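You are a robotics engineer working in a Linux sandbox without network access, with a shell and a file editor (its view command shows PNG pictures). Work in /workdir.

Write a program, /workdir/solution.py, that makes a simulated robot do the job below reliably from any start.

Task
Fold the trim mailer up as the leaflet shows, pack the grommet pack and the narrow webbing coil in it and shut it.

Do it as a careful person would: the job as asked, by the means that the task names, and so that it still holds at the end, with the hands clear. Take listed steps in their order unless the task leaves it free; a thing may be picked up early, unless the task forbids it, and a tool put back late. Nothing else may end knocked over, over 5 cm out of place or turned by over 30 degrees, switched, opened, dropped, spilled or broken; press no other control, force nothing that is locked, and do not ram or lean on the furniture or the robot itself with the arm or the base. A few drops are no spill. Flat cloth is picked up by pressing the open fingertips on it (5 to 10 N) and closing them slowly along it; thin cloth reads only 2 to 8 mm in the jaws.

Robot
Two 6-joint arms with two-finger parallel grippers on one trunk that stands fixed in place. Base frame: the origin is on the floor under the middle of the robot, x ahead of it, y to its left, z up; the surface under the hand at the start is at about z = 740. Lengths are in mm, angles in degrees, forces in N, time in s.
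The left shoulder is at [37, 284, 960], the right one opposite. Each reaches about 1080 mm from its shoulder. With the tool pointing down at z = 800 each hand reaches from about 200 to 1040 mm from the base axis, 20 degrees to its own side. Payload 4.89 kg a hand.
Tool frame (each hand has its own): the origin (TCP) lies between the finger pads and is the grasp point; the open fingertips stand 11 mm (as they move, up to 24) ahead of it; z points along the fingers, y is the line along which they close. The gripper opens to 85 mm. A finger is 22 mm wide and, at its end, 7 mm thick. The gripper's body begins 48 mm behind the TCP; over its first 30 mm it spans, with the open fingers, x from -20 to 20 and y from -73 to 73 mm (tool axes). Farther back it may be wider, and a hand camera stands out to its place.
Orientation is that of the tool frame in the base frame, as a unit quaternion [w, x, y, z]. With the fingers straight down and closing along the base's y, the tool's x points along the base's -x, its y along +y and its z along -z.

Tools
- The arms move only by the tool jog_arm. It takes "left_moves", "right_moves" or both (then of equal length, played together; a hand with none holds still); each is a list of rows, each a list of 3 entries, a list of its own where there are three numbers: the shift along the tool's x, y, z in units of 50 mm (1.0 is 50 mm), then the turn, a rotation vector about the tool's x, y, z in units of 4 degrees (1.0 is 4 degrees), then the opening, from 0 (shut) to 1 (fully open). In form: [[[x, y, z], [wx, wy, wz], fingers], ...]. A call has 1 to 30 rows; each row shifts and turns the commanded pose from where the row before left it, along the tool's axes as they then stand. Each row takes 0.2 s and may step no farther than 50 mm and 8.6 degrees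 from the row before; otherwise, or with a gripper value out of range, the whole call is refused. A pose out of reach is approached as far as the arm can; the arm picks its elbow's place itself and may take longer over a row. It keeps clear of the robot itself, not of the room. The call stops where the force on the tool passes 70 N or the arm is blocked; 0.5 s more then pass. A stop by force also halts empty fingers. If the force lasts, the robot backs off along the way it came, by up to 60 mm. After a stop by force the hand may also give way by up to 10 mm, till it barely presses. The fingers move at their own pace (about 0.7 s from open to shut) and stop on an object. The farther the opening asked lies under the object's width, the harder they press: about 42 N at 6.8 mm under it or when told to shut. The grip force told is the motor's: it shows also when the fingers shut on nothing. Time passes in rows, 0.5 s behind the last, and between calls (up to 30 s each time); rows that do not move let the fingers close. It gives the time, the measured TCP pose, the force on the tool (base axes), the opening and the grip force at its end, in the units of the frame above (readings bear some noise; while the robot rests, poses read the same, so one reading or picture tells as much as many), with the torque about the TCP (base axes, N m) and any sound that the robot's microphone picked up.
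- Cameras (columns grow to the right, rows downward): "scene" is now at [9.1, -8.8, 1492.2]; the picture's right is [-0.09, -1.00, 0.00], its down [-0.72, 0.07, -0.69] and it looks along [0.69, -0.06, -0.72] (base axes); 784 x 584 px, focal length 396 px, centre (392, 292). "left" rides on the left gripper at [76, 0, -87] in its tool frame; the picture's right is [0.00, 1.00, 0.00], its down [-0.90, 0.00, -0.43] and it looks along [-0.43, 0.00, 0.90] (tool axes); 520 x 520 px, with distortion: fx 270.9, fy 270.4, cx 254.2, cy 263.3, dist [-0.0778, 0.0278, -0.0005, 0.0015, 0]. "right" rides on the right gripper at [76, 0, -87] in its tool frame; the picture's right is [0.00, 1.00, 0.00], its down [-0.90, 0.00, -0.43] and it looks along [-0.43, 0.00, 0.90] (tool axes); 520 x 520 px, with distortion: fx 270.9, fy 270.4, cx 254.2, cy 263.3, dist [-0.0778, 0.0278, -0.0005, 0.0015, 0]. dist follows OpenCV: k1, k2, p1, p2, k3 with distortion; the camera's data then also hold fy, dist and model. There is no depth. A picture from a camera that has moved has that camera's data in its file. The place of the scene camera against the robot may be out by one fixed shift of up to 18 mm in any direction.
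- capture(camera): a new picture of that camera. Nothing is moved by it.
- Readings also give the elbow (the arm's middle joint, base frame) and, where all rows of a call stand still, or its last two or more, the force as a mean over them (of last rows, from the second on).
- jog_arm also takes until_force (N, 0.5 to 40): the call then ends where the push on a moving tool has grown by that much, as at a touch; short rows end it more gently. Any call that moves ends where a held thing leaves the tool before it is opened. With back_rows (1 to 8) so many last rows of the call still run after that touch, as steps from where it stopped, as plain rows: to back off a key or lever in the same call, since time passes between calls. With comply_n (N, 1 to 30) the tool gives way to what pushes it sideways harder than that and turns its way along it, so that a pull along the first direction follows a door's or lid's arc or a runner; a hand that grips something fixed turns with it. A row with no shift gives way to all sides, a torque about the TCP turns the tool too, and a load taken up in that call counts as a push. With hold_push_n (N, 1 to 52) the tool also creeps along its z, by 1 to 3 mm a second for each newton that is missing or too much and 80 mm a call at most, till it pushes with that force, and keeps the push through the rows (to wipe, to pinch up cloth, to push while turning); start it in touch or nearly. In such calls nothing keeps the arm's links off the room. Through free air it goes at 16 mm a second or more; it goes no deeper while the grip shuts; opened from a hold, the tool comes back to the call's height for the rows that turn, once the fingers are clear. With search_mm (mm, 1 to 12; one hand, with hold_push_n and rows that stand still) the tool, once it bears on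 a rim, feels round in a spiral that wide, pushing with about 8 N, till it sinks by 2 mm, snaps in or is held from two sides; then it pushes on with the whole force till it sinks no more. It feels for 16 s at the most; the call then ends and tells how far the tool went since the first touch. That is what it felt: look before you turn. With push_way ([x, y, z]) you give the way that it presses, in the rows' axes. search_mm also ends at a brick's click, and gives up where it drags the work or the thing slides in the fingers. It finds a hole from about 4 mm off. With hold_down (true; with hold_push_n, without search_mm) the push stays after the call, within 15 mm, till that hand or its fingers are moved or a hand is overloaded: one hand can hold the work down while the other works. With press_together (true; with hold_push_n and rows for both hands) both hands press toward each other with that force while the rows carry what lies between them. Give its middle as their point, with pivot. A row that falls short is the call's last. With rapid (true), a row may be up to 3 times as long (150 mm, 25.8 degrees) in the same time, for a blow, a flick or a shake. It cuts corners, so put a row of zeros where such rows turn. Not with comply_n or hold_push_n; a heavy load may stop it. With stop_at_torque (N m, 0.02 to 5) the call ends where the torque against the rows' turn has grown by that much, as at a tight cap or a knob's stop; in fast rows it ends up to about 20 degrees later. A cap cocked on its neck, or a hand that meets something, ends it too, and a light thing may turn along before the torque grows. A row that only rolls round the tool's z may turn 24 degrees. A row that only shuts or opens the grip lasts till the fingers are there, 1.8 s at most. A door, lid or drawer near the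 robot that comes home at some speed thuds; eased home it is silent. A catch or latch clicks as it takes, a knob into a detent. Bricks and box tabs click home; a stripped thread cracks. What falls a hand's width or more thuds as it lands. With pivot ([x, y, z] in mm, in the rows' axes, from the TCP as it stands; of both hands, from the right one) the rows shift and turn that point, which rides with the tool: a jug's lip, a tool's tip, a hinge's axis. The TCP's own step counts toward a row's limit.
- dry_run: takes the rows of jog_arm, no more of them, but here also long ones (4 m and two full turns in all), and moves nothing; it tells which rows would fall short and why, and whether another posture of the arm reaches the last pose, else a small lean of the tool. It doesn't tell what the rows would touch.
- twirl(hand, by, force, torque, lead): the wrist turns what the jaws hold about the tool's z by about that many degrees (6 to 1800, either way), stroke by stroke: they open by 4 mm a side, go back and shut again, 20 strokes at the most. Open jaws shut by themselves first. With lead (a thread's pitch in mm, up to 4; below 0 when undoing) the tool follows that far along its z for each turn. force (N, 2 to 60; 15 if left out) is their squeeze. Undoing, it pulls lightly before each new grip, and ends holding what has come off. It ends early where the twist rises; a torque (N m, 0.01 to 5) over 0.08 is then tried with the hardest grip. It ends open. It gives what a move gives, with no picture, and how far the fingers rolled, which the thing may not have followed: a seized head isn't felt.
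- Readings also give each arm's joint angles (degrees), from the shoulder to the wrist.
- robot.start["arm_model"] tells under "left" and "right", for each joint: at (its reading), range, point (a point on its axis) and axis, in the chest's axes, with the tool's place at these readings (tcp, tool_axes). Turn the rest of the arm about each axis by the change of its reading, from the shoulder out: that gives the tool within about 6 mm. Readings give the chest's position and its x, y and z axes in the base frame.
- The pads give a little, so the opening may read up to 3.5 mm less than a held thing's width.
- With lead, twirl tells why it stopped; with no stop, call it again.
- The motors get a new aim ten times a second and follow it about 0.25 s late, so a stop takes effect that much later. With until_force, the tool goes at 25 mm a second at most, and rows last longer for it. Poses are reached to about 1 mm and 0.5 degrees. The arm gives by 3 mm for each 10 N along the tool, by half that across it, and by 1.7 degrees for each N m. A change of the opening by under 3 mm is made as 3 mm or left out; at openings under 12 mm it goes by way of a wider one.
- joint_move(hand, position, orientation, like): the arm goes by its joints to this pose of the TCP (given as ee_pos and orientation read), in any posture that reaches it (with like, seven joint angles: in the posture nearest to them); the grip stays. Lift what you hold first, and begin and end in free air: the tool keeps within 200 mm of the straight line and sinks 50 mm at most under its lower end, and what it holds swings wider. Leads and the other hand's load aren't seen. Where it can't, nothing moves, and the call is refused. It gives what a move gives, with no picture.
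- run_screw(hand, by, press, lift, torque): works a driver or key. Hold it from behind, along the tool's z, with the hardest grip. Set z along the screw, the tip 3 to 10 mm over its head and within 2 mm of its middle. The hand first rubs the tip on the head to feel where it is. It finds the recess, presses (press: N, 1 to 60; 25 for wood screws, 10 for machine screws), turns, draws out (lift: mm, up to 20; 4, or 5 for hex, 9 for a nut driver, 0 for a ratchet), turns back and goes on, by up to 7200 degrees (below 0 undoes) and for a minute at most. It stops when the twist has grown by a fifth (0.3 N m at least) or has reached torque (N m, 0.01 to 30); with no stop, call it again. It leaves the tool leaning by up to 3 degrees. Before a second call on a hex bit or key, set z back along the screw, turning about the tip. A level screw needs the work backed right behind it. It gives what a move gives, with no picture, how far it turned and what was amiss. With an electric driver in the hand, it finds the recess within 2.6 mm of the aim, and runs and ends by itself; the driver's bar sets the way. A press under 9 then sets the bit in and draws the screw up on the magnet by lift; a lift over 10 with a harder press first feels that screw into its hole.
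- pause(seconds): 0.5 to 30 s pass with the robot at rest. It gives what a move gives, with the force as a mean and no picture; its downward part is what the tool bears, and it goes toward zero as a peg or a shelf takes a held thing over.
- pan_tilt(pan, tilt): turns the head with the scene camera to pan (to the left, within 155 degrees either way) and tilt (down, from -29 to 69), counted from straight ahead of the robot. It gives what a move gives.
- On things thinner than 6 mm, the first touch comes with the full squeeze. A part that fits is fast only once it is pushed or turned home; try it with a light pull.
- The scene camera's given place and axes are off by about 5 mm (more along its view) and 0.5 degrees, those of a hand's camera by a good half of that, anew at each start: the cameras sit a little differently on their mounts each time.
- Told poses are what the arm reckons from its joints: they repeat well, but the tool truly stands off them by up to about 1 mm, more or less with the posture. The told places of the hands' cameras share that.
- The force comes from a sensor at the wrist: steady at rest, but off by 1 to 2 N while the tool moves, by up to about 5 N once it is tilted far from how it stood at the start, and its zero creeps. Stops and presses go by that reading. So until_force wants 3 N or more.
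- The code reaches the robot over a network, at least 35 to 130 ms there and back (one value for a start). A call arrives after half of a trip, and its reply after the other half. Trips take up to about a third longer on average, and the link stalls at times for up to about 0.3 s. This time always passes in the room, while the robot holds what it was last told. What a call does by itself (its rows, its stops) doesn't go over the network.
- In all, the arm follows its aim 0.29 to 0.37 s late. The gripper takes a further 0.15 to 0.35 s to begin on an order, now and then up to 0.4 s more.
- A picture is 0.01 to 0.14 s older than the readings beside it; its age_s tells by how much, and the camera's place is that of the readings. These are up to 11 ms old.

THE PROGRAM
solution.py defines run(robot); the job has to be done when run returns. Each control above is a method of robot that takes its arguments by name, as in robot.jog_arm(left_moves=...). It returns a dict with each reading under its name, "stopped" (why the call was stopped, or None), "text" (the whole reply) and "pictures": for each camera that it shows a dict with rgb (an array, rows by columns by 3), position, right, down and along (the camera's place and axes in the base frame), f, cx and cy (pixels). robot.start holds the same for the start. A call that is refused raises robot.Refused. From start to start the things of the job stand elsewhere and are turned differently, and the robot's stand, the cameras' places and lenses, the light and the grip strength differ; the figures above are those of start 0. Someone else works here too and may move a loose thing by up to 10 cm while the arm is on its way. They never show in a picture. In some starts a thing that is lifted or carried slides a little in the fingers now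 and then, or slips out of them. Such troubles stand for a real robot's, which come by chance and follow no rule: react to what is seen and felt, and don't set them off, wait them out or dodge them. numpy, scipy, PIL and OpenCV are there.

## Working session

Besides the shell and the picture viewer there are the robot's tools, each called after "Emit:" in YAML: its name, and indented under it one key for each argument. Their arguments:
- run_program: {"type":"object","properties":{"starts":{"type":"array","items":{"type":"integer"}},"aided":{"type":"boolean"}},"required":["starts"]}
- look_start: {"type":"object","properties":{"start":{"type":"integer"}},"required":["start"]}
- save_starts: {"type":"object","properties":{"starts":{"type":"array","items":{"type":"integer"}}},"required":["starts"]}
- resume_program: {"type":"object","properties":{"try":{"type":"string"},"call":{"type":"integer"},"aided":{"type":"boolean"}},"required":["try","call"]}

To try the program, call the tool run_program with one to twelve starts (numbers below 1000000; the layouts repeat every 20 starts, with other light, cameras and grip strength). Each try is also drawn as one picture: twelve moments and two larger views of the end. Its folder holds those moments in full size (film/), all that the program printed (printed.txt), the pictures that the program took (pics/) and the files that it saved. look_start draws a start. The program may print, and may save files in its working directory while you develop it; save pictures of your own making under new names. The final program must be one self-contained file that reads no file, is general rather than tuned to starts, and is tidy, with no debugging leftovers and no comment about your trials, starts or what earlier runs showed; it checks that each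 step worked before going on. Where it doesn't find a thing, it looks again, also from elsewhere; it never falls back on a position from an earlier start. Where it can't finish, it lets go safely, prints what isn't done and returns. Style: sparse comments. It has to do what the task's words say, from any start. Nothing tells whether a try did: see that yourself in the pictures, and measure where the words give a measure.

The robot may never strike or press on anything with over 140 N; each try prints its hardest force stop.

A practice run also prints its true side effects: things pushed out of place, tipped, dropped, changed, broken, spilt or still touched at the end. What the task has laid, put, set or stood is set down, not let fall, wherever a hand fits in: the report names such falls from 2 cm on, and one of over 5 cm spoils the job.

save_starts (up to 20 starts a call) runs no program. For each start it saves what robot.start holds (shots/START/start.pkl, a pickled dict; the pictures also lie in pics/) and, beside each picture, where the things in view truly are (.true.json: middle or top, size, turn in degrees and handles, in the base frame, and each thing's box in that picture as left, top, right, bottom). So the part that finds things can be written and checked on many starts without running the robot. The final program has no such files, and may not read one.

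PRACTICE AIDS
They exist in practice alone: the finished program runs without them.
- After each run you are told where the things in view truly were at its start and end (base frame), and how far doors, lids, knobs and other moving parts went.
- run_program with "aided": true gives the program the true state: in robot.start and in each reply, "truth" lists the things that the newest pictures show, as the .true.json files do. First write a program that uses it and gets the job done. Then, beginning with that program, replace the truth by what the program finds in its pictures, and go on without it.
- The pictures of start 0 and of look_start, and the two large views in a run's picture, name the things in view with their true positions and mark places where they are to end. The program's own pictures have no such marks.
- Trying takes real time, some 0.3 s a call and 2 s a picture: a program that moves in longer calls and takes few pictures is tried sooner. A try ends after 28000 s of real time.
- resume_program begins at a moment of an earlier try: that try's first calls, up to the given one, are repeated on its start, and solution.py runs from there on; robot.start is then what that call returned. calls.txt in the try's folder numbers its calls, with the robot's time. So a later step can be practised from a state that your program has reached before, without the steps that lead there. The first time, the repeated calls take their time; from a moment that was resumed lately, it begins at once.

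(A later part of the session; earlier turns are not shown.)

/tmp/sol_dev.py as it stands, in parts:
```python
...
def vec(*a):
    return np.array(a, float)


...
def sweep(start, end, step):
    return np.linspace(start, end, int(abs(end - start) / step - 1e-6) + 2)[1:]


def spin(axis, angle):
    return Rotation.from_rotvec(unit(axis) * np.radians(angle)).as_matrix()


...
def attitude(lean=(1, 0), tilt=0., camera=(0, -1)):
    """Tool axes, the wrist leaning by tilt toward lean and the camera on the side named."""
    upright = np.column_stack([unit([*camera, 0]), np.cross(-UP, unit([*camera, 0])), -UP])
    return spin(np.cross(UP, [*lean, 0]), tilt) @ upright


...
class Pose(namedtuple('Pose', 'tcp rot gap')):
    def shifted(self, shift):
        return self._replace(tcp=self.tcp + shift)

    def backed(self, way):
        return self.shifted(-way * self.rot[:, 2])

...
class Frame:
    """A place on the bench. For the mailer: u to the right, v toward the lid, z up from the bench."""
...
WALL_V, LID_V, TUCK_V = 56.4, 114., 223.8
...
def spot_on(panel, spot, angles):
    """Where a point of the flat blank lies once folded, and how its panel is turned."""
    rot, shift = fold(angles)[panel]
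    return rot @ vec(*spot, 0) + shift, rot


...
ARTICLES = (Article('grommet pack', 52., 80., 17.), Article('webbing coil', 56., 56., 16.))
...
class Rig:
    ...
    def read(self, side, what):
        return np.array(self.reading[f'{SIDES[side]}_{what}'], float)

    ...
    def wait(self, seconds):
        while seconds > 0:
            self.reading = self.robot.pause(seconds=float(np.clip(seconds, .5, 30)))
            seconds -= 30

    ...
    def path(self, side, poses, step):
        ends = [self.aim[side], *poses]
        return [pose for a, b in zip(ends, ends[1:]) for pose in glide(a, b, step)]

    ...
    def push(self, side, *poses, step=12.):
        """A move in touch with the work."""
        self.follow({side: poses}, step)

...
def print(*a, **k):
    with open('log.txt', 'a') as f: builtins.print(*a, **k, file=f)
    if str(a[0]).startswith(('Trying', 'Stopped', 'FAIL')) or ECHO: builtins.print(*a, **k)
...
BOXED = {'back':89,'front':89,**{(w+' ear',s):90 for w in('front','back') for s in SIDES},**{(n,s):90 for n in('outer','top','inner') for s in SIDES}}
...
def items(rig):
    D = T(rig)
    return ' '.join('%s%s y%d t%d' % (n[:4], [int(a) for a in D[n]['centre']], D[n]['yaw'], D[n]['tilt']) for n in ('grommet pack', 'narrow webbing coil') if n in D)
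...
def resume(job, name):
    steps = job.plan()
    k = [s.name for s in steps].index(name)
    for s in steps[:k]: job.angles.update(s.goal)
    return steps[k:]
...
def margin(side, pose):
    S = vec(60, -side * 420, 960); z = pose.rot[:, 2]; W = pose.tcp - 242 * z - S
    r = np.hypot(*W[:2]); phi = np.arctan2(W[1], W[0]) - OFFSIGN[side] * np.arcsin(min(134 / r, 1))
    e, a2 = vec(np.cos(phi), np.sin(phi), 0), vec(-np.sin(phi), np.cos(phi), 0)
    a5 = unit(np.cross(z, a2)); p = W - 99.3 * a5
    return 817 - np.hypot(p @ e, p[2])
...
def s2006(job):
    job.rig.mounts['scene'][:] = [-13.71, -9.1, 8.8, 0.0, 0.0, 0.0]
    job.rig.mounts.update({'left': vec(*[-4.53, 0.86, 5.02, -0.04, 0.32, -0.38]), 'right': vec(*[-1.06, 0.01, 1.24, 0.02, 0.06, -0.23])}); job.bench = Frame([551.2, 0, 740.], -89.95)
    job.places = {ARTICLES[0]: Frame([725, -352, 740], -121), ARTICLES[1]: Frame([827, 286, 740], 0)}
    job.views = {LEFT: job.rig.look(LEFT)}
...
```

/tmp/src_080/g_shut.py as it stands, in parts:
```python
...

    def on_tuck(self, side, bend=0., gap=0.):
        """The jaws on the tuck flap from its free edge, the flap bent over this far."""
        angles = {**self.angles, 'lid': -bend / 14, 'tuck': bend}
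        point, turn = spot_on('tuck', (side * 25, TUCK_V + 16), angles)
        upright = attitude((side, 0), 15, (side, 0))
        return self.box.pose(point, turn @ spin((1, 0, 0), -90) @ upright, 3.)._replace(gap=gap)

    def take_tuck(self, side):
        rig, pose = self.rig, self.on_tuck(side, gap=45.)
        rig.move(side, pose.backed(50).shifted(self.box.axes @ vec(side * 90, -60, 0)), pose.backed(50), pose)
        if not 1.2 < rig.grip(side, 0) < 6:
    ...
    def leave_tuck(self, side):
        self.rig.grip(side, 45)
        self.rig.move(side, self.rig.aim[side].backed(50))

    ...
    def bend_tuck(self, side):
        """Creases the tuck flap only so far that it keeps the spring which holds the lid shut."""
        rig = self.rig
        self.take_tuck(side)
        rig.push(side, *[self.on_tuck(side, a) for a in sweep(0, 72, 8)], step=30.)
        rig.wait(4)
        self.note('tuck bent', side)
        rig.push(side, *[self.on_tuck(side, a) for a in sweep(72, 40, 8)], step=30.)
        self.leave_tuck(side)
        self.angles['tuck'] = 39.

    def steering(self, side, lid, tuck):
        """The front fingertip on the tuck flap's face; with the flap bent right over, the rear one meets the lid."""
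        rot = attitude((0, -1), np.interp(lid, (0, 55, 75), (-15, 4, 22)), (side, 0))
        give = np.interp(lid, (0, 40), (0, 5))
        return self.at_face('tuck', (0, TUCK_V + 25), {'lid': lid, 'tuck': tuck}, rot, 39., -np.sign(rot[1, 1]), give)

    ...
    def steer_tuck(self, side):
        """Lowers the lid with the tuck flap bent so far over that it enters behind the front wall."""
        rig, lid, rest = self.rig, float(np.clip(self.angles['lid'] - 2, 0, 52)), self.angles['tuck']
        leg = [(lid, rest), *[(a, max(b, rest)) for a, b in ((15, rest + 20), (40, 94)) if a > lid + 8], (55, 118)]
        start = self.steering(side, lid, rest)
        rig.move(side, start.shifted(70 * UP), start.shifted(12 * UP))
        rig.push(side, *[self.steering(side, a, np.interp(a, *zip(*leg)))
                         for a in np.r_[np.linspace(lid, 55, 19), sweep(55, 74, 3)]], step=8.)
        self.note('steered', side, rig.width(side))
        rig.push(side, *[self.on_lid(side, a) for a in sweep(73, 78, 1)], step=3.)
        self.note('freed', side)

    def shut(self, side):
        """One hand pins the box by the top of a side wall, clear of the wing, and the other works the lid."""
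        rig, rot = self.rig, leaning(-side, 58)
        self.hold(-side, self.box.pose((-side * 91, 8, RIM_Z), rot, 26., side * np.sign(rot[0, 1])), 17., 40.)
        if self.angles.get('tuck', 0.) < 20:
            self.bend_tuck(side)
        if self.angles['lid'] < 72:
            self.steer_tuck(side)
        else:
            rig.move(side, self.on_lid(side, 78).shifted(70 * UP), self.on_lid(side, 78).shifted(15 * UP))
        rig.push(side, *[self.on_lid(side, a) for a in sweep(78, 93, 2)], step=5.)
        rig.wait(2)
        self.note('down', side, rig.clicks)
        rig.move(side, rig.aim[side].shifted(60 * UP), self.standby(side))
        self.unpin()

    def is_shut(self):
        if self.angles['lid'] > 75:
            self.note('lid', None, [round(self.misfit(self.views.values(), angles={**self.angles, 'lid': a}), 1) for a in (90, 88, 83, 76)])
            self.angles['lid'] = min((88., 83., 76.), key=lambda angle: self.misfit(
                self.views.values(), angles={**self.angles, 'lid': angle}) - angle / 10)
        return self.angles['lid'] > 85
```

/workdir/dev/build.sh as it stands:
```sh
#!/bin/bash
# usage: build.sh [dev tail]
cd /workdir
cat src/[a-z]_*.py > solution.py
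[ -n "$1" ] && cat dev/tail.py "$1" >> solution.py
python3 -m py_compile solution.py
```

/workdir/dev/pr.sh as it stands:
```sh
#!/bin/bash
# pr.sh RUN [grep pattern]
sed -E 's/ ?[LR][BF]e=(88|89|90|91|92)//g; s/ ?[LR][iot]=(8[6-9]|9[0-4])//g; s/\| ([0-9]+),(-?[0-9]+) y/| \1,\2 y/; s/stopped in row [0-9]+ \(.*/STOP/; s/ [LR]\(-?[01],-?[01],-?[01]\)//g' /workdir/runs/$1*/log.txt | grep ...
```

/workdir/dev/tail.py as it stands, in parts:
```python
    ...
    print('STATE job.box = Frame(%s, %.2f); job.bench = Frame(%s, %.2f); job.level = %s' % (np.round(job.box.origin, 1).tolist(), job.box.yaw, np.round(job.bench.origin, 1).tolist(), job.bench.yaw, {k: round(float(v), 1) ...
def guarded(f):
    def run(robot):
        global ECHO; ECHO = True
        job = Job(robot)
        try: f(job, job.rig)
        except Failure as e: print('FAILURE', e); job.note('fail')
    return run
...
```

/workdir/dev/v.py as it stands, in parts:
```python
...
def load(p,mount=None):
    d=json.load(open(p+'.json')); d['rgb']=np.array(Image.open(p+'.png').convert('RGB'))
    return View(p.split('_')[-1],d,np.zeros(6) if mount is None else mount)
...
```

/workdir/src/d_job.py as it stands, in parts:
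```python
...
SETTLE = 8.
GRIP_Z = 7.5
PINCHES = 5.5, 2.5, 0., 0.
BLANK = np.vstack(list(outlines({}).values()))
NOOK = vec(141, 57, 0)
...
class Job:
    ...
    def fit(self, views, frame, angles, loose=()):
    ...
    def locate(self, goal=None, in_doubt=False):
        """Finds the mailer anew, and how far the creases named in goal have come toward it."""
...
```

```bash
cd /workdir && dev/pr.sh 083 | head -40
```

```text
488.1 fit [650.    3.8] -88.4 {'lid': 2} 419 [0.0, 0.6] | Llidwg=87 Rlidwg=89 | 650,4 y-89 |   
491.4 hover 0.0 | B=90 F=90 Llidwg=87 Rlidwg=89 | 650,4 y-89 |   
497.4 held [ 0.4  0.7 -1.8] | B=90 F=90 Llidwg=87 Rlidwg=89 | 650,3 y-89 | R(2,-4,16) [97.3  8.3 47.5]  
502.9 tuck taken 2.9 | B=90 F=90 Llidwg=87 lid=-2 Rlidwg=89 | 650,3 y-89 | L(-1,-1,2) R(2,-3,16) [-24.7  61.7 185.6]  
510.0 tuck bent | B=88 F=90 Llidwg=87 lid=-4 Rlidwg=89 tuck=71 | 651,4 y-89 | L(-1,-3,4) R(0,1,17) [-25.3  57.4 175.9]  
margin -1 23
525.9 steered 39.6 | F=90 Llidwg=88 lid=77 Rlidwg=89 tuck=62 | 651,4 y-89 | L(1,-4,2) R(0,0,18) [  0.  -43.1  77.7]  
528.7 freed | B=91 F=90 Llidwg=89 lid=77 Rlidwg=89 tuck=42 | 657,3 y-92 | L(0,-1,2) R(-0,4,16) [ -0.1 -32.8  73.8]  
533.6 down 0 | B=91 F=90 Llidwg=89 lid=86 Rlidwg=89 tuck=37 g658,-35,751 n663,41,751 | 657,3 y-92 | L(-0,2,6) R(1,4,16) [ -0.1 -32.7  68.8]  
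540.4 fit [656.8   2.8] -91.5 {} 273 [7.5, 18.5] | Llidwg=88 lid=52 Rlidwg=89 tuck=37 | 657,3 y-92 |   
540.4 fit [656.8   2.7] -91.5 {'lid': 60, 'tuck': 74} 289 [0.0, 2.2] | Llidwg=88 lid=52 Rlidwg=89 tuck=37 | 657,3 y-92 |   
540.4 fit [656.8   2.7] -91.5 {'lid': 60, 'tuck': 74} 293 [0.0, 2.2] | Llidwg=88 lid=52 Rlidwg=89 tuck=37 | 657,3 y-92 |   
540.4 fit [656.8   2.7] -91.5 {'lid': 60, 'tuck': 74} 295 [0.0, 2.2] | Llidwg=88 lid=52 Rlidwg=89 tuck=37 | 657,3 y-92 |   
545.7 hover 0.0 | B=91 F=90 Llidwg=88 lid=52 Rlidwg=89 tuck=37 | 657,3 y-92 |   
551.6 held [ 0.7  0.9 -1.9] | B=91 F=90 Llidwg=88 lid=52 Rlidwg=89 tuck=37 | 657,3 y-92 | R(1,-3,15) [96.5  8.9 47.5]  
561.1 steered 38.9 | B=91 F=90 Llidwg=89 lid=85 Rlidwg=89 tuck=37 | 657,3 y-92 | L(1,1,2) R(1,-2,16) [ -0.2 -19.7  76. ]  
562.8 freed | B=91 F=90 Llidwg=89 lid=79 Rlidwg=89 tuck=37 | 657,3 y-92 | R(1,-2,16) [  0.8 -32.8  74.9]  
567.7 down 0 | B=91 F=90 Llidwg=89 lid=86 Rlidwg=89 tuck=37 g659,-35,751 n663,41,751 | 658,3 y-92 | L(0,2,7) R(1,-2,16) [  0.7 -32.7  69. ]  
574.5 fit [656.9   2.8] -91.7 {} 236 [8.1, 16.0] | B=91 F=90 Llidwg=88 lid=53 Rlidwg=89 tuck=37 | 658,3 y-92 |   
574.5 fit [657.    2.8] -91.6 {'lid': 61, 'tuck': 73} 257 [0.2, 1.2] | B=91 F=90 Llidwg=88 lid=53 Rlidwg=89 tuck=37 | 658,3 y-92 |   
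574.5 fit [657.1   2.8] -91.6 {'lid': 61, 'tuck': 74} 277 [0.2, 1.2] | B=91 F=90 Llidwg=88 lid=53 Rlidwg=89 tuck=37 | 658,3 y-92 |   
574.5 fit [657.1   2.8] -91.6 {'lid': 61, 'tuck': 74} 277 [0.2, 1.2] | B=91 F=90 Llidwg=88 lid=53 Rlidwg=89 tuck=37 | 658,3 y-92 |   
579.0 hover 0.0 | B=91 F=90 Llidwg=88 lid=53 Rlidwg=89 tuck=37 | 658,3 y-92 |   
584.8 held [ 1.2  0.6 -1.7] | B=91 F=90 Llidwg=88 lid=53 Rlidwg=89 tuck=37 | 658,3 y-92 | R(0,-4,17) [96.9  8.2 47.1]  
595.1 steered 38.9 | B=91 F=90 Llidwg=89 lid=86 Rlidwg=89 tuck=37 | 658,3 y-92 | L(1,1,2) R(0,-3,17) [ -0.7 -19.6  75. ]  
596.8 freed | B=91 F=90 Llidwg=89 lid=80 Rlidwg=89 tuck=37 | 658,3 y-92 | R(0,-3,17) [  0.1 -32.1  73.4]  
601.6 down 0 | B=91 F=90 Llidwg=89 lid=86 Rlidwg=89 tuck=36 g659,-35,751 n663,41,751 | 658,3 y-92 | L(-1,2,8) R(0,-2,17) [  0.1 -31.9  68.3]  
609.3 fit [657.6   2.7] -91.5 {} 243 [8.4, 13.6] | B=91 F=90 Llidwg=88 lid=54 Rlidwg=89 tuck=36 | 658,3 y-92 |   
609.3 fit [657.7   2.7] -91.5 {'lid': 62, 'tuck': 75} 277 [0.0, 2.9] | B=91 F=90 Llidwg=88 lid=54 Rlidwg=89 tuck=36 | 658,3 y-92 |   
609.3 fit [657.7   2.7] -91.5 {'lid': 62, 'tuck': 75} 278 [0.0, 1.2] | B=91 F=90 Llidwg=88 lid=54 Rlidwg=89 tuck=36 | 658,3 y-92 |   
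609.3 fit [657.7   2.7] -91.5 {'lid': 62, 'tuck': 75} 278 [0.0, 1.2] | B=91 F=90 Llidwg=88 lid=54 Rlidwg=89 tuck=36 | 658,3 y-92 |   
614.8 hover 0.0 | B=91 F=90 Llidwg=88 lid=54 Rlidwg=89 tuck=36 | 658,3 y-92 |   
620.6 held [ 0.5  1.1 -1.5] | B=91 F=90 Llidwg=88 lid=54 Rlidwg=89 tuck=36 | 658,3 y-92 | R(3,-4,18) [97.7  8.3 47.1]  
631.0 steered 38.9 | B=91 F=90 Llidwg=89 lid=85 Rlidwg=89 tuck=37 | 658,3 y-92 | R(2,-3,18) [ -1.1 -19.1  76.1]  
632.7 freed | B=91 F=90 Llidwg=89 lid=80 Rlidwg=89 tuck=37 | 658,3 y-92 | R(2,-3,18) [ -0.2 -31.5  73.4]  
637.5 down 0 | B=91 F=90 Llidwg=89 lid=86 Rlidwg=89 tuck=36 g660,-35,751 n664,41,751 | 658,3 y-92 | L(-1,2,6) R(2,-2,17) [ -0.7 -31.9  68.9]  
644.4 fit [658.2   3. ] -91.4 {} 244 [8.2, 15.8] | B=91 F=90 Llidwg=88 lid=54 Rlidwg=89 tuck=36 | 659,3 y-92 |   
644.4 fit [658.3   3. ] -91.4 {'lid': 62, 'tuck': 74} 274 [0.0, 1.8] | B=91 F=90 Llidwg=88 lid=54 Rlidwg=89 tuck=36 | 659,3 y-92 |   
644.4 fit [658.3   3. ] -91.4 {'lid': 62, 'tuck': 74} 272 [0.0, 1.8] | B=91 F=90 Llidwg=88 lid=54 Rlidwg=89 tuck=36 | 659,3 y-92 |   
644.4 fit [658.3   3. ] -91.4 {'lid': 62, 'tuck': 74} 272 [0.0, 1.8] | B=91 F=90 Llidwg=88 lid=54 Rlidwg=89 tuck=36 | 659,3 y-92 |   
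```

```bash
cd /workdir && python3 - <<'P'
p='src/g_shut.py'; s=open(p).read()
s=s.replace('''    def on_tuck(self, side, bend=0., gap=0.):
        """The jaws on the tuck flap from its free edge, the flap bent over this far."""
        angles = {**self.angles, 'lid': -bend / 14, 'tuck': bend}
        point, turn = spot_on('tuck', (side * 25, TUCK_V + 16), angles)
        upright = attitude((side, 0), 15, (side, 0))
        return self.box.pose(point, turn @ spin((1, 0, 0), -90) @ upright, 3.)._replace(gap=gap)

    def take_tuck(self, side):
        rig, pose = self.rig, self.on_tuck(side, gap=45.)
''','''    def on_tuck(self, side, lid, tuck):
        """The jaws on the tuck flap from its free edge."""
        point, turn = spot_on('tuck', (side * 25, TUCK_V + 16), {**self.angles, 'lid': lid, 'tuck': tuck})
        upright = attitude((side, 0), 15, (side, 0))
        return self.box.pose(point, turn @ spin((1, 0, 0), -90) @ upright, 3.)._replace(gap=0.)

    def take_tuck(self, side, lid=0., tuck=0.):
        rig, pose = self.rig, self.on_tuck(side, lid, tuck)._replace(gap=45.)
''')
s=s.replace("self.on_tuck(side, a) for a","self.on_tuck(side, -a / 14, a) for a")
s=s.replace('''        self.angles['tuck'] = 39.
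''','''        self.angles['tuck'] = TUCK_REST

    def raise_lid(self, side):
        """Stands the lid up again after the tuck flap has missed the box."""
        rig = self.rig
        self.angles = self.fit(self.views.values(), self.box, {**self.angles, 'lid': 53., 'tuck': TUCK_REST})[2]
        lid = self.angles['lid']
        self.take_tuck(side, lid, TUCK_REST)
        rig.push(side, *[self.on_tuck(side, a, TUCK_REST) for a in sweep(lid, -35, 7)], step=30.)
        rig.wait(4)
        self.note('lid back', side)
        rig.push(side, *[self.on_tuck(side, a, TUCK_REST) for a in sweep(-35, 5, 7)], step=30.)
        self.note('lid up', side)
        self.leave_tuck(side)
        self.note('lid left', side)
        self.angles['lid'] = 5.
''')
s=s.replace('''            self.bend_tuck(side)
        if self''','''            self.bend_tuck(side)
        elif 25 < self.angles['lid'] < 72:
            self.raise_lid(side)
        if self''')
open(p,'w').write(s)
p='src/d_job.py'; s=open(p).read()
s=s.replace("GRIP_Z = 7.5\n","GRIP_Z = 7.5\nTUCK_REST = 39.\n")
open(p,'w').write(s)
P
grep -n "on_tuck" src/*.py | wc -l; awk '$2>533 && $2<542' runs/083_start2006/calls.txt
cat > dev/e1.py <<'P'
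@guarded
def run(job, rig):
    steps = resume(job, 'shut the lid'); job.angles.update(front=88., back=88., lid=3., tuck=39.)
    job.box = Frame([649.6, 3.5, 740.1], -88.4); s2006(job); job.places = dict.fromkeys(ARTICLES)
    job.locate(steps[0].goal)
    try:
        steps[0].action(); job.locate(steps[0].goal); print(job.is_shut())
    finally: job.note('end')
P
dev/build.sh dev/e1.py
```

```text
6
318 533.6 s pause
319 536.9 s jog_arm
320 537.9 s jog_arm
321 540.4 s jog_arm
322 540.5 s capture
323 540.5 s capture
324 540.6 s capture
```

Emit:
resume_program:
  try: "083_start2006"
  call: 321
  aided: true

```text
start 2006: the program ran to its end; ended at 563 s after 20 calls; force stops 0; side effects: to box right roll is still touched; picture: runs/084_start2006/film.png
truly, at the start (base frame, mm): trim mailer middle [683.0, 57.0, 741.0], turned -96.0 degrees; grommet pack middle [725.0, -352.0, 748.0], turned -121.0 degrees; trim mailer inside top [687.0, 57.0, 743.0], turned -96.0 degrees; narrow webbing coil middle [827.0, 286.0, 748.0], turned 138.0 degrees; trim mailer left inner wall middle [702.0, 243.0, 741.0], turned to 0.0 degrees (shut 90.0, open 0.0); trim mailer left wall top middle [699.0, 211.0, 741.0], turned to 0.0 degrees (shut 90.0, open 0.0); trim mailer left outer wall middle [695.0, 179.0, 741.0], turned to -0.0 degrees (shut 90.0, open 0.0); trim mailer left back ear middle [778.0, 163.0, 741.0], turned to 0.0 degrees (shut 90.0, open 0.0); trim mailer left front ear middle [611.0, 180.0, 741.0], turned to -0.0 degrees (shut 90.0, open 0.0); trim mailer right front ear middle [588.0, -49.0, 741.0], turned to -0.0 degrees (shut 90.0, open 0.0); trim mailer right inner wall middle [665.0, -129.0, 741.0], turned to 0.0 degrees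 (shut 90.0, open 0.0); trim mailer right wall top middle [668.0, -97.0, 741.0], turned to 0.0 degrees (shut 90.0, open 0.0); trim mailer left lid wing middle [863.0, 143.0, 741.0], turned to 0.0 degrees (shut 90.0, open 0.0); trim mailer right outer wall middle [671.0, -65.0, 741.0], turned to -0.0 degrees (shut 90.0, open 0.0); trim mailer back wall middle [768.0, 48.0, 741.0], turned to -0.0 degrees (shut 90.0, open 0.0); trim mailer front wall middle [598.0, 65.0, 741.0], turned to 0.0 degrees (shut 90.0, open 0.0)
truly, at the end (base frame, mm): trim mailer middle [658.0, 3.0, 741.0], turned -92.0 degrees; grommet pack middle [659.0, -35.0, 751.0], turned -92.0 degrees; trim mailer inside top [662.0, 3.0, 743.0], turned -92.0 degrees; narrow webbing coil middle [663.0, 41.0, 751.0], turned 146.0 degrees; trim mailer right wall top middle [655.0, -87.0, 799.0], turned to 92.2 degrees (shut 90.0, open 0.0); trim mailer right outer wall middle [655.0, -90.0, 771.0], turned to 90.1 degrees (shut 90.0, open 0.0); trim mailer right lid wing middle [653.0, -79.0, 816.0], turned to 88.9 degrees (shut 90.0, open 0.0); trim mailer right inner wall middle [655.0, -83.0, 771.0], turned to 87.1 degrees (shut 90.0, open 0.0); trim mailer lid middle [670.0, 3.0, 833.0], turned to 51.9 degrees (shut 90.0, open 0.0); trim mailer back wall middle [714.0, 1.0, 771.0], turned to 90.8 degrees (shut 90.0, open 0.0); trim mailer front wall middle [601.0, 5.0, 770.0], turned to 89.9 degrees (shut 90.0, open 0.0); trim mailer tuck flap middle [601.0, 5.0, 866.0], turned to 36.7 degrees (shut 90.0, open 0.0); trim mailer left lid wing middle [659.0, 86.0, 816.0], turned to 87.9 degrees (shut 90.0, open 0.0); trim mailer left wall top middle [660.0, 93.0, 799.0], turned to 92.3 degrees (shut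 90.0, open 0.0); trim mailer left outer wall middle [661.0, 96.0, 771.0], turned to 89.5 degrees (shut 90.0, open 0.0); trim mailer left inner wall middle [660.0, 89.0, 771.0], turned to 87.0 degrees (shut 90.0, open 0.0)
truly, parts that move: trim mailer left inner wall turns from 90 (shut) to 0 (open) degrees: 0 at the start, 0 to 87 on the way, 87 at the end; trim mailer left wall top turns from 90 (shut) to 0 (open) degrees: 0 at the start, 0 to 92.5 on the way, 92.3 at the end; trim mailer left outer wall turns from 90 (shut) to 0 (open) degrees: -0 at the start, -0 to 89.5 on the way, 89.5 at the end; trim mailer left back ear turns from 90 (shut) to 0 (open) degrees: 0 at the start, 0 to 89.5 on the way, 89.5 at the end; trim mailer left front ear turns from 90 (shut) to 0 (open) degrees: -0 at the start, -0 to -0 on the way, -0 at the end; trim mailer right front ear turns from 90 (shut) to 0 (open) degrees: -0 at the start, -0 to -0 on the way, -0 at the end; trim mailer right inner wall turns from 90 (shut) to 0 (open) degrees: 0 at the start, 0 to 87.2 on the way, 87.1 at the end; trim mailer right wall top turns from 90 (shut) to 0 (open) degrees: 0 at the start, 0 to 92.2 on the way, 92.2 at the end
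'tuck': 74} 301 [0.0, 1.9] | LBe=90 Li=87 Llidwg=88 Lo=90 Lt=92 lid=52 RBe=90 Ri=87 Rlidwg=89 Ro=90 Rt=92 tuck=37 | 657,3 y-92 | L(-0,1,0) R(-0,0,-1)   
540.4 fit [657.   3.] -91.5 {'lid': 59, 'tuck': 23} 287 [0.0, 1.9] | LBe=90 Li=87 Llidwg=88 Lo=90 Lt=92 lid=52 RBe=90 Ri=87 Rlidwg=89 Ro=90 Rt=92 tuck=37 | 657,3 y-92 | L(-0,1,0) R(-0,0,-1)   
540.4 fit [657.   3.] -91.5 {'lid': 59, 'tuck': 74} 295 [0.0, 1.7] | LBe=90 Li=87 Llidwg=88 Lo=90 Lt=92 lid=52 RBe=90 Ri=87 Rlidwg=89 Ro=90 Rt=92 tuck=37 | 657,3 y-92 | L(-0,1,0) R(-0,0,-1)   
546.7 hover 0.0 | B=91 F=90 Li=87 Llidwg=88 Lo=90 Lt=92 lid=52 Ri=87 Rlidwg=89 Ro=90 Rt=92 tuck=37 | 657,3 y-92 | L(-0,0,0) R(0,0,0)   
552.6 held [ 0.6  1.  -2. ] | B=91 F=90 Li=87 Llidwg=88 Lo=90 Lt=92 lid=52 Ri=87 Rlidwg=89 Ro=90 Rt=92 tuck=37 | 657,3 y-92 | L(-1,0,0) R(0,-3,16) [96.7  8.4 47.2]  
552.6 fit [656.9   3. ] -91.5 {'lid': 56} 280 [0.0, 2.0] | B=91 F=90 Li=87 Llidwg=88 Lo=90 Lt=92 lid=52 Ri=87 Rlidwg=89 Ro=90 Rt=92 tuck=37 | 657,3 y-92 | L(-1,0,0) R(0,-3,16)   
FAIL reach ar as the arm can: row 15 (row 15: joint 4 at its end (1 is at the shoulder); short by 5.0 mm and 4.0 degrees)
resumed after out of reach
FAIL reach  far as the arm can: row 1 (row 1: joint 4 at its end (1 is at the shoulder); short by 5.0 mm and 4.0 degrees)
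resumed after out of reach
FAIL reach  far as the arm can: row 1 (row 1: joint 4 at its end (1 is at the shoulder); short by 7.0 mm and 6.0 degrees)
resumed after out of reach
FAIL reach  far as the arm can: row 1 (row 1: joint 4 at its end (1 is at the shoulder); short by 7.0 mm and 5.0 degrees)
resumed after out of reach
FAIL reach  far as the arm can: row 1 (row 1: joint 4 at its end (1 is at the shoulder); short by 7.0 mm and 5.0 degrees)
resumed after out of reach
FAIL reach  far as the arm can: row 1 (row 1: joint 4 at its end (1 is at the shoulder); short by 7.0 mm and 5.0 degrees)
resumed after out of reach
FAIL reach  far as the arm can: row 1 (row 1: joint 4 at its end (1 is at the shoulder); short by 7.0 mm and 4.0 degrees)
resumed after out of reach
FAIL reach  far as the arm can: row 1 (row 1: joint 4 at its end (1 is at the shoulder); short by 7.0 mm and 4.0 degrees)
resumed after out of reach
562.9 end | B=91 F=90 Li=87 Llidwg=88 Lo=90 Lt=92 lid=52 Ri=87 Rlidwg=89 Ro=90 Rt=92 tuck=37 | 658,3 y-92 | L(-1,-2,3) R(1,-2,16)   
FAILURE out of reach
562.9 fail | B=91 F=90 Li=87 Llidwg=88 Lo=90 Lt=92 lid=52 Ri=87 Rlidwg=89 Ro=90 Rt=92 tuck=37 | 658,3 y-92 | L(-1,-2,3) R(1,-2,16)
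```

```bash
cd /workdir && dev/pr.sh 084 | head -30
```

```text
540.4 fit [657.   3.] -91.5 {} 274 [7.6, 20.0] | Llidwg=88 lid=52 Rlidwg=89 tuck=37 | 657,3 y-92 |   
540.4 fit [657.1   3. ] -91.5 {'lid': 59, 'tuck': 74} 301 [0.0, 1.9] | Llidwg=88 lid=52 Rlidwg=89 tuck=37 | 657,3 y-92 |   
540.4 fit [657.   3.] -91.5 {'lid': 59, 'tuck': 23} 287 [0.0, 1.9] | Llidwg=88 lid=52 Rlidwg=89 tuck=37 | 657,3 y-92 |   
540.4 fit [657.   3.] -91.5 {'lid': 59, 'tuck': 74} 295 [0.0, 1.7] | Llidwg=88 lid=52 Rlidwg=89 tuck=37 | 657,3 y-92 |   
546.7 hover 0.0 | B=91 F=90 Llidwg=88 lid=52 Rlidwg=89 tuck=37 | 657,3 y-92 |   
552.6 held [ 0.6  1.  -2. ] | B=91 F=90 Llidwg=88 lid=52 Rlidwg=89 tuck=37 | 657,3 y-92 | R(0,-3,16) [96.7  8.4 47.2]  
552.6 fit [656.9   3. ] -91.5 {'lid': 56} 280 [0.0, 2.0] | B=91 F=90 Llidwg=88 lid=52 Rlidwg=89 tuck=37 | 657,3 y-92 | R(0,-3,16)   
FAIL reach ar as the arm can: row 15 (row 15: joint 4 at its end (1 is at the shoulder); short by 5.0 mm and 4.0 degrees)
resumed after out of reach
FAIL reach  far as the arm can: row 1 (row 1: joint 4 at its end (1 is at the shoulder); short by 5.0 mm and 4.0 degrees)
resumed after out of reach
FAIL reach  far as the arm can: row 1 (row 1: joint 4 at its end (1 is at the shoulder); short by 7.0 mm and 6.0 degrees)
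resumed after out of reach
FAIL reach  far as the arm can: row 1 (row 1: joint 4 at its end (1 is at the shoulder); short by 7.0 mm and 5.0 degrees)
resumed after out of reach
FAIL reach  far as the arm can: row 1 (row 1: joint 4 at its end (1 is at the shoulder); short by 7.0 mm and 5.0 degrees)
resumed after out of reach
FAIL reach  far as the arm can: row 1 (row 1: joint 4 at its end (1 is at the shoulder); short by 7.0 mm and 5.0 degrees)
resumed after out of reach
FAIL reach  far as the arm can: row 1 (row 1: joint 4 at its end (1 is at the shoulder); short by 7.0 mm and 4.0 degrees)
resumed after out of reach
FAIL reach  far as the arm can: row 1 (row 1: joint 4 at its end (1 is at the shoulder); short by 7.0 mm and 4.0 degrees)
resumed after out of reach
562.9 end | B=91 F=90 Llidwg=88 lid=52 Rlidwg=89 tuck=37 | 658,3 y-92 | L(-1,-2,3) R(1,-2,16)   
FAILURE out of reach
562.9 fail | B=91 F=90 Llidwg=88 lid=52 Rlidwg=89 tuck=37 | 658,3 y-92 | L(-1,-2,3) R(1,-2,16)   
```

```bash
cd /workdir && cat src/[a-z]_*.py dev/tail.py > /tmp/sol_dev.py && cat > dev/t25.py <<'P'
import sys; sys.path.insert(0,'/tmp')
import builtins,pickle
from sol_dev import *
print=builtins.print
st=pickle.load(open('shots/0/start.pkl','rb'))
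print([j['range'] for j in st['arm_model']['left']['joints']] if 'joints' in st['arm_model']['left'] else {k:(v if k=='range' else '') for k,v in st['arm_model']['left'].items()})
box=Frame([657,3,740],-91.5); side=-1
def on(lid,tuck,lean,pitch=0):
    point, turn = spot_on('tuck', (side * 25, TUCK_V + 16), {**BOXED, 'lid': lid, 'tuck': tuck})
    return box.pose(point, turn @ spin((1, 0, 0), -90) @ attitude((side, 0), lean, (side, 0)), 3.)
for lean in (15,30,45,60,75):
    p=on(56,39,lean)
    print(lean,[round(817-margin(side,q)) for q in (p.backed(50).shifted(box.axes@vec(side*90,-60,0)),p.backed(50),p,on(20,39,lean),on(-35,39,lean))])
P
python3 dev/t25.py
```

```text
{'at': '', 'range': [[-170.0, 170.0], [-95.0, 112.0], [0.0, 0.0], [2.0, 164.0], [-66.0, 273.0], [-170.0, 170.0], [-175.0, 175.0]], 'point': '', 'axis': '', 'slides': '', 'tcp': '', 'tool_axes': ''}
15 [341, 436, 472, 426, 694]
30 [316, 404, 448, 420, 666]
45 [332, 409, 451, 439, 647]
60 [381, 448, 481, 481, 643]
75 [449, 509, 530, 543, 666]
```

```bash
cd /workdir && python3 - <<'P'
p='src/g_shut.py'; s=open(p).read()
s=s.replace('''    def take_tuck(self, side, lid=0., tuck=0.):
        rig, pose = self.rig, self.on_tuck(side, lid, tuck)._replace(gap=45.)
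''','''    def take_tuck(self, side, pose=None, gap=45.):
        rig, pose = self.rig, (pose or self.on_tuck(side, 0, 0))._replace(gap=gap)
''')
a=s.index("        rig = self.rig\n        self.angles = self.fit"); b=s.index("        self.leave_tuck(side)\n        self.note('lid left'")
s=s[:a]+'''        rig = self.rig
        lid = self.fit(self.views.values(), self.box, {**self.angles, 'lid': 53., 'tuck': TUCK_REST})[2]['lid']

        def pose(angle):
            return self.on_tuck(side, angle, min(TUCK_REST, 64 - angle))
        self.take_tuck(side, pose(lid + 2), 65.)
        rig.push(side, *map(pose, sweep(lid, -35, 7)), step=30.)
        rig.wait(4)
        self.note('lid back', side)
        rig.push(side, *map(pose, sweep(-35, 5, 7)), step=30.)
        self.note('lid up', side)
'''+s[b:]
s=s.replace("        self.angles['lid'] = 5.\n","        self.angles.update(lid=5., tuck=TUCK_REST)\n")
open(p,'w').write(s)
P
dev/build.sh dev/e1.py; sed -i 's/^def guarded(f):/def guarded(f, echo=True):/; s/global ECHO; ECHO = True/global ECHO; ECHO = echo/' dev/tail.py; sed -i 's/^@guarded/@(lambda f: guarded(f, False))/' dev/e1.py; dev/build.sh dev/e1.py
```

```text
(no output)
```

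Emit:
resume_program:
  try: "083_start2006"
  call: 321
  aided: true

```text
start 2006: the program ran to its end; ended at 597 s after 31 calls; force stops 0; side effects: none; picture: runs/085_start2006/film.png
truly, at the start (base frame, mm): trim mailer middle [683.0, 57.0, 741.0], turned -96.0 degrees; grommet pack middle [725.0, -352.0, 748.0], turned -121.0 degrees; trim mailer inside top [687.0, 57.0, 743.0], turned -96.0 degrees; narrow webbing coil middle [827.0, 286.0, 748.0], turned 138.0 degrees; trim mailer left inner wall middle [702.0, 243.0, 741.0], turned to 0.0 degrees (shut 90.0, open 0.0); trim mailer left wall top middle [699.0, 211.0, 741.0], turned to 0.0 degrees (shut 90.0, open 0.0); trim mailer left outer wall middle [695.0, 179.0, 741.0], turned to -0.0 degrees (shut 90.0, open 0.0); trim mailer left back ear middle [778.0, 163.0, 741.0], turned to 0.0 degrees (shut 90.0, open 0.0); trim mailer left front ear middle [611.0, 180.0, 741.0], turned to -0.0 degrees (shut 90.0, open 0.0); trim mailer right front ear middle [588.0, -49.0, 741.0], turned to -0.0 degrees (shut 90.0, open 0.0); trim mailer right inner wall middle [665.0, -129.0, 741.0], turned to 0.0 degrees (shut 90.0, open 0.0); trim mailer right wall top middle [668.0, -97.0, 741.0], turned to 0.0 degrees (shut 90.0, open 0.0); trim mailer left lid wing middle [863.0, 143.0, 741.0], turned to 0.0 degrees (shut 90.0, open 0.0); trim mailer right outer wall middle [671.0, -65.0, 741.0], turned to -0.0 degrees (shut 90.0, open 0.0); trim mailer back wall middle [768.0, 48.0, 741.0], turned to -0.0 degrees (shut 90.0, open 0.0); trim mailer front wall middle [598.0, 65.0, 741.0], turned to 0.0 degrees (shut 90.0, open 0.0)
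truly, at the end (base frame, mm): trim mailer middle [658.0, 3.0, 741.0], turned -92.0 degrees; grommet pack middle [659.0, -35.0, 751.0], turned -92.0 degrees; trim mailer inside top [662.0, 3.0, 743.0], turned -92.0 degrees; narrow webbing coil middle [663.0, 41.0, 751.0], turned 146.0 degrees; trim mailer left lid wing middle [659.0, 86.0, 816.0], turned to 87.9 degrees (shut 90.0, open 0.0); trim mailer right lid wing middle [653.0, -79.0, 816.0], turned to 88.9 degrees (shut 90.0, open 0.0); trim mailer right wall top middle [655.0, -87.0, 799.0], turned to 92.3 degrees (shut 90.0, open 0.0); trim mailer left wall top middle [661.0, 93.0, 799.0], turned to 91.5 degrees (shut 90.0, open 0.0); trim mailer right outer wall middle [655.0, -90.0, 771.0], turned to 89.5 degrees (shut 90.0, open 0.0); trim mailer left outer wall middle [661.0, 97.0, 771.0], turned to 89.5 degrees (shut 90.0, open 0.0); trim mailer right inner wall middle [655.0, -83.0, 771.0], turned to 87.0 degrees (shut 90.0, open 0.0); trim mailer left inner wall middle [661.0, 90.0, 771.0], turned to 87.8 degrees (shut 90.0, open 0.0); trim mailer tuck flap middle [600.0, 5.0, 869.0], turned to 28.9 degrees (shut 90.0, open 0.0); trim mailer lid middle [669.0, 3.0, 832.0], turned to 52.3 degrees (shut 90.0, open 0.0); trim mailer front wall middle [601.0, 5.0, 770.0], turned to 89.9 degrees (shut 90.0, open 0.0); trim mailer back wall middle [714.0, 1.0, 771.0], turned to 90.9 degrees (shut 90.0, open 0.0)
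truly, parts that move: trim mailer left inner wall turns from 90 (shut) to 0 (open) degrees: 0 at the start, 0 to 87.8 on the way, 87.8 at the end; trim mailer left wall top turns from 90 (shut) to 0 (open) degrees: 0 at the start, 0 to 92.3 on the way, 91.5 at the end; trim mailer left outer wall turns from 90 (shut) to 0 (open) degrees: -0 at the start, -0 to 89.5 on the way, 89.5 at the end; trim mailer left back ear turns from 90 (shut) to 0 (open) degrees: 0 at the start, 0 to 0 on the way, 0 at the end; trim mailer left front ear turns from 90 (shut) to 0 (open) degrees: -0 at the start, -0 to -0 on the way, -0 at the end; trim mailer right front ear turns from 90 (shut) to 0 (open) degrees: -0 at the start, -0 to -0 on the way, -0 at the end; trim mailer right inner wall turns from 90 (shut) to 0 (open) degrees: 0 at the start, 0 to 87.1 on the way, 87 at the end; trim mailer right wall top turns from 90 (shut) to 0 (open) degrees: 0 at the start, 0 to 92.3 on the way, 92.3 at the end
```

```bash
cd /workdir && dev/pr.sh 085 | tail -n +6 | head -20
```

```text
552.4 held [ 0.7  0.9 -1.4] | B=91 F=90 Llidwg=88 lid=52 Rlidwg=89 tuck=37 | 657,3 y-92 | R(0,-3,17) [97.1  8.7 47.1]  
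552.4 fit [656.9   2.9] -91.5 {'lid': 56} 273 [0.0, 1.9] | B=91 F=90 Llidwg=88 lid=52 Rlidwg=89 tuck=37 | 657,3 y-92 | R(0,-3,17)   
559.1 tuck taken 3.2 | B=90 F=90 Llidwg=88 lid=56 Rlidwg=89 tuck=7 | 657,3 y-92 | L(-1,-3,4) R(1,-3,17) [-24.9 -48.8 129.6]  
567.1 lid back | B=90 F=90 Llidwg=87 lid=-38 Rlidwg=89 tuck=40 | 658,3 y-92 | L(3,3,4) R(1,-0,17) [-24.2 124.2 164.1]  
569.0 lid up | B=90 F=90 Llidwg=87 lid=2 Rlidwg=89 tuck=41 | 658,3 y-92 | L(-0,1,6) R(0,0,16) [-25.1  42.  182.9]  
571.8 lid left | B=90 F=90 Llidwg=87 lid=2 Rlidwg=89 tuck=31 | 658,3 y-92 | R(1,0,16) [-38.7   7.8 217.2]  
margin -1 24
582.9 steered 38.9 | B=91 F=90 Llidwg=89 lid=85 Rlidwg=89 tuck=31 | 658,3 y-92 | L(2,-1,2) R(1,0,17) [  0.6 -19.7  75.7]  
584.7 freed | B=91 F=90 Llidwg=89 lid=80 Rlidwg=89 tuck=31 | 658,3 y-92 | R(1,-0,17) [  1.2 -32.3  73.7]  
589.6 down 0 | B=91 F=90 Llidwg=89 lid=87 Rlidwg=89 tuck=28 g659,-35,751 n663,41,751 | 658,3 y-92 | L(0,0,6) R(0,0,17) [  0.8 -33.2  68.4]  
596.4 fit [657.4   3.2] -91.5 {} 280 [8.8, 15.6] | B=91 F=90 Llidwg=88 lid=52 Rlidwg=89 tuck=29 | 658,3 y-92 |   
596.4 fit [657.4   3.2] -91.6 {'lid': 60, 'tuck': 76} 283 [0.1, 1.6] | B=91 F=90 Llidwg=88 lid=52 Rlidwg=89 tuck=29 | 658,3 y-92 |   
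596.4 fit [657.4   3.2] -91.6 {'lid': 60, 'tuck': 76} 285 [0.1, 1.6] | B=91 F=90 Llidwg=88 lid=52 Rlidwg=89 tuck=29 | 658,3 y-92 |   
596.4 fit [657.4   3.2] -91.5 {'lid': 60, 'tuck': 82} 299 [0.0, 1.6] | B=91 F=90 Llidwg=88 lid=52 Rlidwg=89 tuck=29 | 658,3 y-92 |   
False
596.4 end | B=91 F=90 Llidwg=88 lid=52 Rlidwg=89 tuck=29 | 658,3 y-92 |   
```

```bash
cd /workdir && sed -i 's/return self.on_tuck(side, angle, min(TUCK_REST, 64 - angle))/return self.on_tuck(side, angle, 64 - angle)/; s/self.angles.update(lid=5., tuck=TUCK_REST)/self.angles.update(lid=5., tuck=52.)/' src/g_shut.py && dev/build.sh dev/e1.py
```

```text
(no output)
```

Emit:
resume_program:
  try: "083_start2006"
  call: 321
  aided: true

```text
start 2006: the program ran to its end; ended at 594 s after 30 calls; force stops 0; side effects: none; picture: runs/086_start2006/film.png
truly, at the start (base frame, mm): trim mailer middle [683.0, 57.0, 741.0], turned -96.0 degrees; grommet pack middle [725.0, -352.0, 748.0], turned -121.0 degrees; trim mailer inside top [687.0, 57.0, 743.0], turned -96.0 degrees; narrow webbing coil middle [827.0, 286.0, 748.0], turned 138.0 degrees; trim mailer left inner wall middle [702.0, 243.0, 741.0], turned to 0.0 degrees (shut 90.0, open 0.0); trim mailer left wall top middle [699.0, 211.0, 741.0], turned to 0.0 degrees (shut 90.0, open 0.0); trim mailer left outer wall middle [695.0, 179.0, 741.0], turned to -0.0 degrees (shut 90.0, open 0.0); trim mailer left back ear middle [778.0, 163.0, 741.0], turned to 0.0 degrees (shut 90.0, open 0.0); trim mailer left front ear middle [611.0, 180.0, 741.0], turned to -0.0 degrees (shut 90.0, open 0.0); trim mailer right front ear middle [588.0, -49.0, 741.0], turned to -0.0 degrees (shut 90.0, open 0.0); trim mailer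 right inner wall middle [665.0, -129.0, 741.0], turned to 0.0 degrees (shut 90.0, open 0.0); trim mailer right wall top middle [668.0, -97.0, 741.0], turned to 0.0 degrees (shut 90.0, open 0.0); trim mailer left lid wing middle [863.0, 143.0, 741.0], turned to 0.0 degrees (shut 90.0, open 0.0); trim mailer right outer wall middle [671.0, -65.0, 741.0], turned to -0.0 degrees (shut 90.0, open 0.0); trim mailer back wall middle [768.0, 48.0, 741.0], turned to -0.0 degrees (shut 90.0, open 0.0); trim mailer front wall middle [598.0, 65.0, 741.0], turned to 0.0 degrees (shut 90.0, open 0.0)
truly, at the end (base frame, mm): trim mailer right wall top middle [655.0, -87.0, 799.0], turned to 92.2 degrees (shut 90.0, open 0.0); trim mailer left wall top middle [663.0, 94.0, 799.0], turned to 91.6 degrees (shut 90.0, open 0.0); trim mailer right outer wall middle [655.0, -90.0, 771.0], turned to 89.5 degrees (shut 90.0, open 0.0); trim mailer left outer wall middle [663.0, 97.0, 771.0], turned to 89.5 degrees (shut 90.0, open 0.0); trim mailer right lid wing middle [656.0, -79.0, 777.0], turned to 88.9 degrees (shut 90.0, open 0.0); trim mailer right inner wall middle [655.0, -83.0, 771.0], turned to 87.0 degrees (shut 90.0, open 0.0); trim mailer left lid wing middle [663.0, 86.0, 777.0], turned to 88.9 degrees (shut 90.0, open 0.0); trim mailer left inner wall middle [663.0, 90.0, 771.0], turned to 87.7 degrees (shut 90.0, open 0.0); trim mailer lid middle [660.0, 3.0, 798.0], turned to 90.2 degrees (shut 90.0, open 0.0); trim mailer tuck flap middle [605.0, 6.0, 771.0], turned to 89.4 degrees (shut 90.0, open 0.0); trim mailer front wall middle [602.0, 6.0, 770.0], turned to 89.1 degrees (shut 90.0, open 0.0); trim mailer back wall middle [715.0, 1.0, 771.0], turned to 91.2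 degrees (shut 90.0, open 0.0)
truly, parts that move: trim mailer left inner wall turns from 90 (shut) to 0 (open) degrees: 0 at the start, 0 to 87.7 on the way, 87.7 at the end; trim mailer left wall top turns from 90 (shut) to 0 (open) degrees: 0 at the start, 0 to 92.3 on the way, 91.6 at the end; trim mailer left outer wall turns from 90 (shut) to 0 (open) degrees: -0 at the start, -0 to 89.5 on the way, 89.5 at the end; trim mailer left back ear turns from 90 (shut) to 0 (open) degrees: 0 at the start, 0 to 0 on the way, 0 at the end; trim mailer left front ear turns from 90 (shut) to 0 (open) degrees: -0 at the start, -0 to -0 on the way, -0 at the end; trim mailer right front ear turns from 90 (shut) to 0 (open) degrees: -0 at the start, -0 to -0 on the way, -0 at the end; trim mailer right inner wall turns from 90 (shut) to 0 (open) degrees: 0 at the start, 0 to 87.1 on the way, 87 at the end; trim mailer right wall top turns from 90 (shut) to 0 (open) degrees: 0 at the start, 0 to 92.2 on the way, 92.2 at the end
```

```bash
cd /workdir && dev/pr.sh 086 | tail -n +8 | head -20
```

```text
557.7 tuck taken 3.2 | B=90 F=90 Llidwg=88 lid=56 Rlidwg=89 tuck=7 | 658,3 y-92 | L(-2,-2,2) R(2,-2,16) [-25.2 -48.7 129.7]  
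565.7 lid back | B=87 F=90 Llidwg=87 lid=-34 Rlidwg=89 tuck=99 | 658,3 y-92 | L(2,-0,3) R(1,-0,17) [-24.5 110.4 155.6]  
567.6 lid up | B=89 F=90 Llidwg=87 lid=2 Rlidwg=89 tuck=61 | 658,3 y-92 | L(1,1,4) R(1,1,17) [-25.2  38.8 177.6]  
570.1 lid left | B=89 F=90 Llidwg=87 lid=2 Rlidwg=89 tuck=56 | 658,3 y-92 | R(2,-0,17) [-38.6  -5.4 199.7]  
margin -1 30
579.9 steered 39.6 | B=89 F=90 Llidwg=88 lid=71 Rlidwg=89 tuck=120 | 659,4 y-93 | L(1,-4,2) R(-0,1,17) [ -0.6 -20.7  76.4]  
581.6 freed | B=91 F=90 Llidwg=88 lid=75 Rlidwg=89 tuck=101 | 659,4 y-93 | L(0,2,2) R(0,-0,18) [ -0.6 -30.8  73.9]  
586.4 down 0 | B=91 F=89 Llidwg=89 lid=90 Rlidwg=89 tuck=89 g660,-35,751 n665,41,751 | 659,4 y-93 | L(-0,1,3) R(1,-0,18) [ -0.6 -33.2  65.9]  
593.3 fit [658.9   3.2] -92.2 {} 299 [0.0, 1.0] | B=91 F=89 Llidwg=89 lid=90 Rlidwg=89 tuck=89 | 659,3 y-92 |   
593.3 lid [1.0, 1.0, 4.9, 13.1] | B=91 F=89 Llidwg=89 lid=90 Rlidwg=89 tuck=89 | 659,3 y-92 |   
True
593.3 end | B=91 F=89 Llidwg=89 lid=90 Rlidwg=89 tuck=89 | 659,3 y-92 |   
```

```bash
cd /workdir && python3 - <<'P'
p='src/g_shut.py'; s=open(p).read()
a=s.index("    def raise_lid"); b=s.index("    def steering")
s=s[:a]+'''    def raise_lid(self, side):
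        """Stands the lid up again after the tuck flap has missed the box, and creases the flap further."""
        rig, sprung = self.rig, {**self.angles, 'lid': min(self.angles['lid'], 53.), 'tuck': TUCK_REST}
        lid = self.fit(self.views.values(), self.box, sprung)[2]['lid']

        def pose(angle):
            return self.on_tuck(side, angle, 64 - angle)
        self.take_tuck(side, pose(lid + 2), 65.)
        rig.push(side, *map(pose, sweep(lid, -35, 7)), step=30.)
        rig.wait(4)
        rig.push(side, *map(pose, sweep(-35, 5, 7)), step=30.)
        self.leave_tuck(side)
        self.angles.update(lid=5., tuck=52.)

'''+s[b:]
s=s.replace("elif 25 < self.angles['lid'] < 72","elif 15 < self.angles['lid'] < 72")
s=s.replace("float(np.clip(self.angles['lid'] - 2, 0, 52))","max(self.angles['lid'] - 2, 0.)")
open(p,'w').write(s)
P
cat src/g_shut.py | sed -n 1,62p
```

```text
    # ------------------------------------------------------------ shutting

    def on_tuck(self, side, lid, tuck):
        """The jaws on the tuck flap from its free edge."""
        point, turn = spot_on('tuck', (side * 25, TUCK_V + 16), {**self.angles, 'lid': lid, 'tuck': tuck})
        upright = attitude((side, 0), 15, (side, 0))
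        return self.box.pose(point, turn @ spin((1, 0, 0), -90) @ upright, 3.)._replace(gap=0.)

    def take_tuck(self, side, pose=None, gap=45.):
        rig, pose = self.rig, (pose or self.on_tuck(side, 0, 0))._replace(gap=gap)
        rig.move(side, pose.backed(50).shifted(self.box.axes @ vec(side * 90, -60, 0)), pose.backed(50), pose)
        if not 1.2 < rig.grip(side, 0) < 6:
            raise Failure('the tuck flap was not gripped')
        self.note('tuck taken', side, rig.width(side))

    def leave_tuck(self, side):
        self.rig.grip(side, 45)
        self.rig.move(side, self.rig.aim[side].backed(50))

    def fold_wing(self, side):
        """Sweeps a wing round while the other hand steadies the lid."""
        rig, wing = self.rig, ('wing', side)

        def pose(angle, press=0.):
            rot = leaning(side, 55, np.interp(angle, (0, 90), (15, -20)))
            return self.at_face(wing, (side * 119, 182), {wing: angle}, rot, press=press)
        self.take_tuck(-side)
        rig.move(side, pose(0, -22).backed(70), pose(0, -22))
        rig.push(side, *map(pose, sweep(0, 162, 15)), step=20.)
        rig.wait(3)
        self.note('wing', side)
        rig.push(side, *map(pose, sweep(162, 70, 20)), step=25.)
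        rig.move(side, self.standby(side))
        self.leave_tuck(-side)
        rig.move(-side, rig.aim[-side].shifted(self.box.axes @ vec(-side * 110, -50, 0)), self.standby(-side))

    def bend_tuck(self, side):
        """Creases the tuck flap only so far that it keeps the spring which holds the lid shut."""
        rig = self.rig
        self.take_tuck(side)
        rig.push(side, *[self.on_tuck(side, -a / 14, a) for a in sweep(0, 72, 8)], step=30.)
        rig.wait(4)
        self.note('tuck bent', side)
        rig.push(side, *[self.on_tuck(side, -a / 14, a) for a in sweep(72, 40, 8)], step=30.)
        self.leave_tuck(side)
        self.angles['tuck'] = TUCK_REST

    def raise_lid(self, side):
        """Stands the lid up again after the tuck flap has missed the box, and creases the flap further."""
        rig, sprung = self.rig, {**self.angles, 'lid': min(self.angles['lid'], 53.), 'tuck': TUCK_REST}
        lid = self.fit(self.views.values(), self.box, sprung)[2]['lid']

        def pose(angle):
            return self.on_tuck(side, angle, 64 - angle)
        self.take_tuck(side, pose(lid + 2), 65.)
        rig.push(side, *map(pose, sweep(lid, -35, 7)), step=30.)
        rig.wait(4)
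        rig.push(side, *map(pose, sweep(-35, 5, 7)), step=30.)
        self.leave_tuck(side)
        self.angles.update(lid=5., tuck=52.)
```

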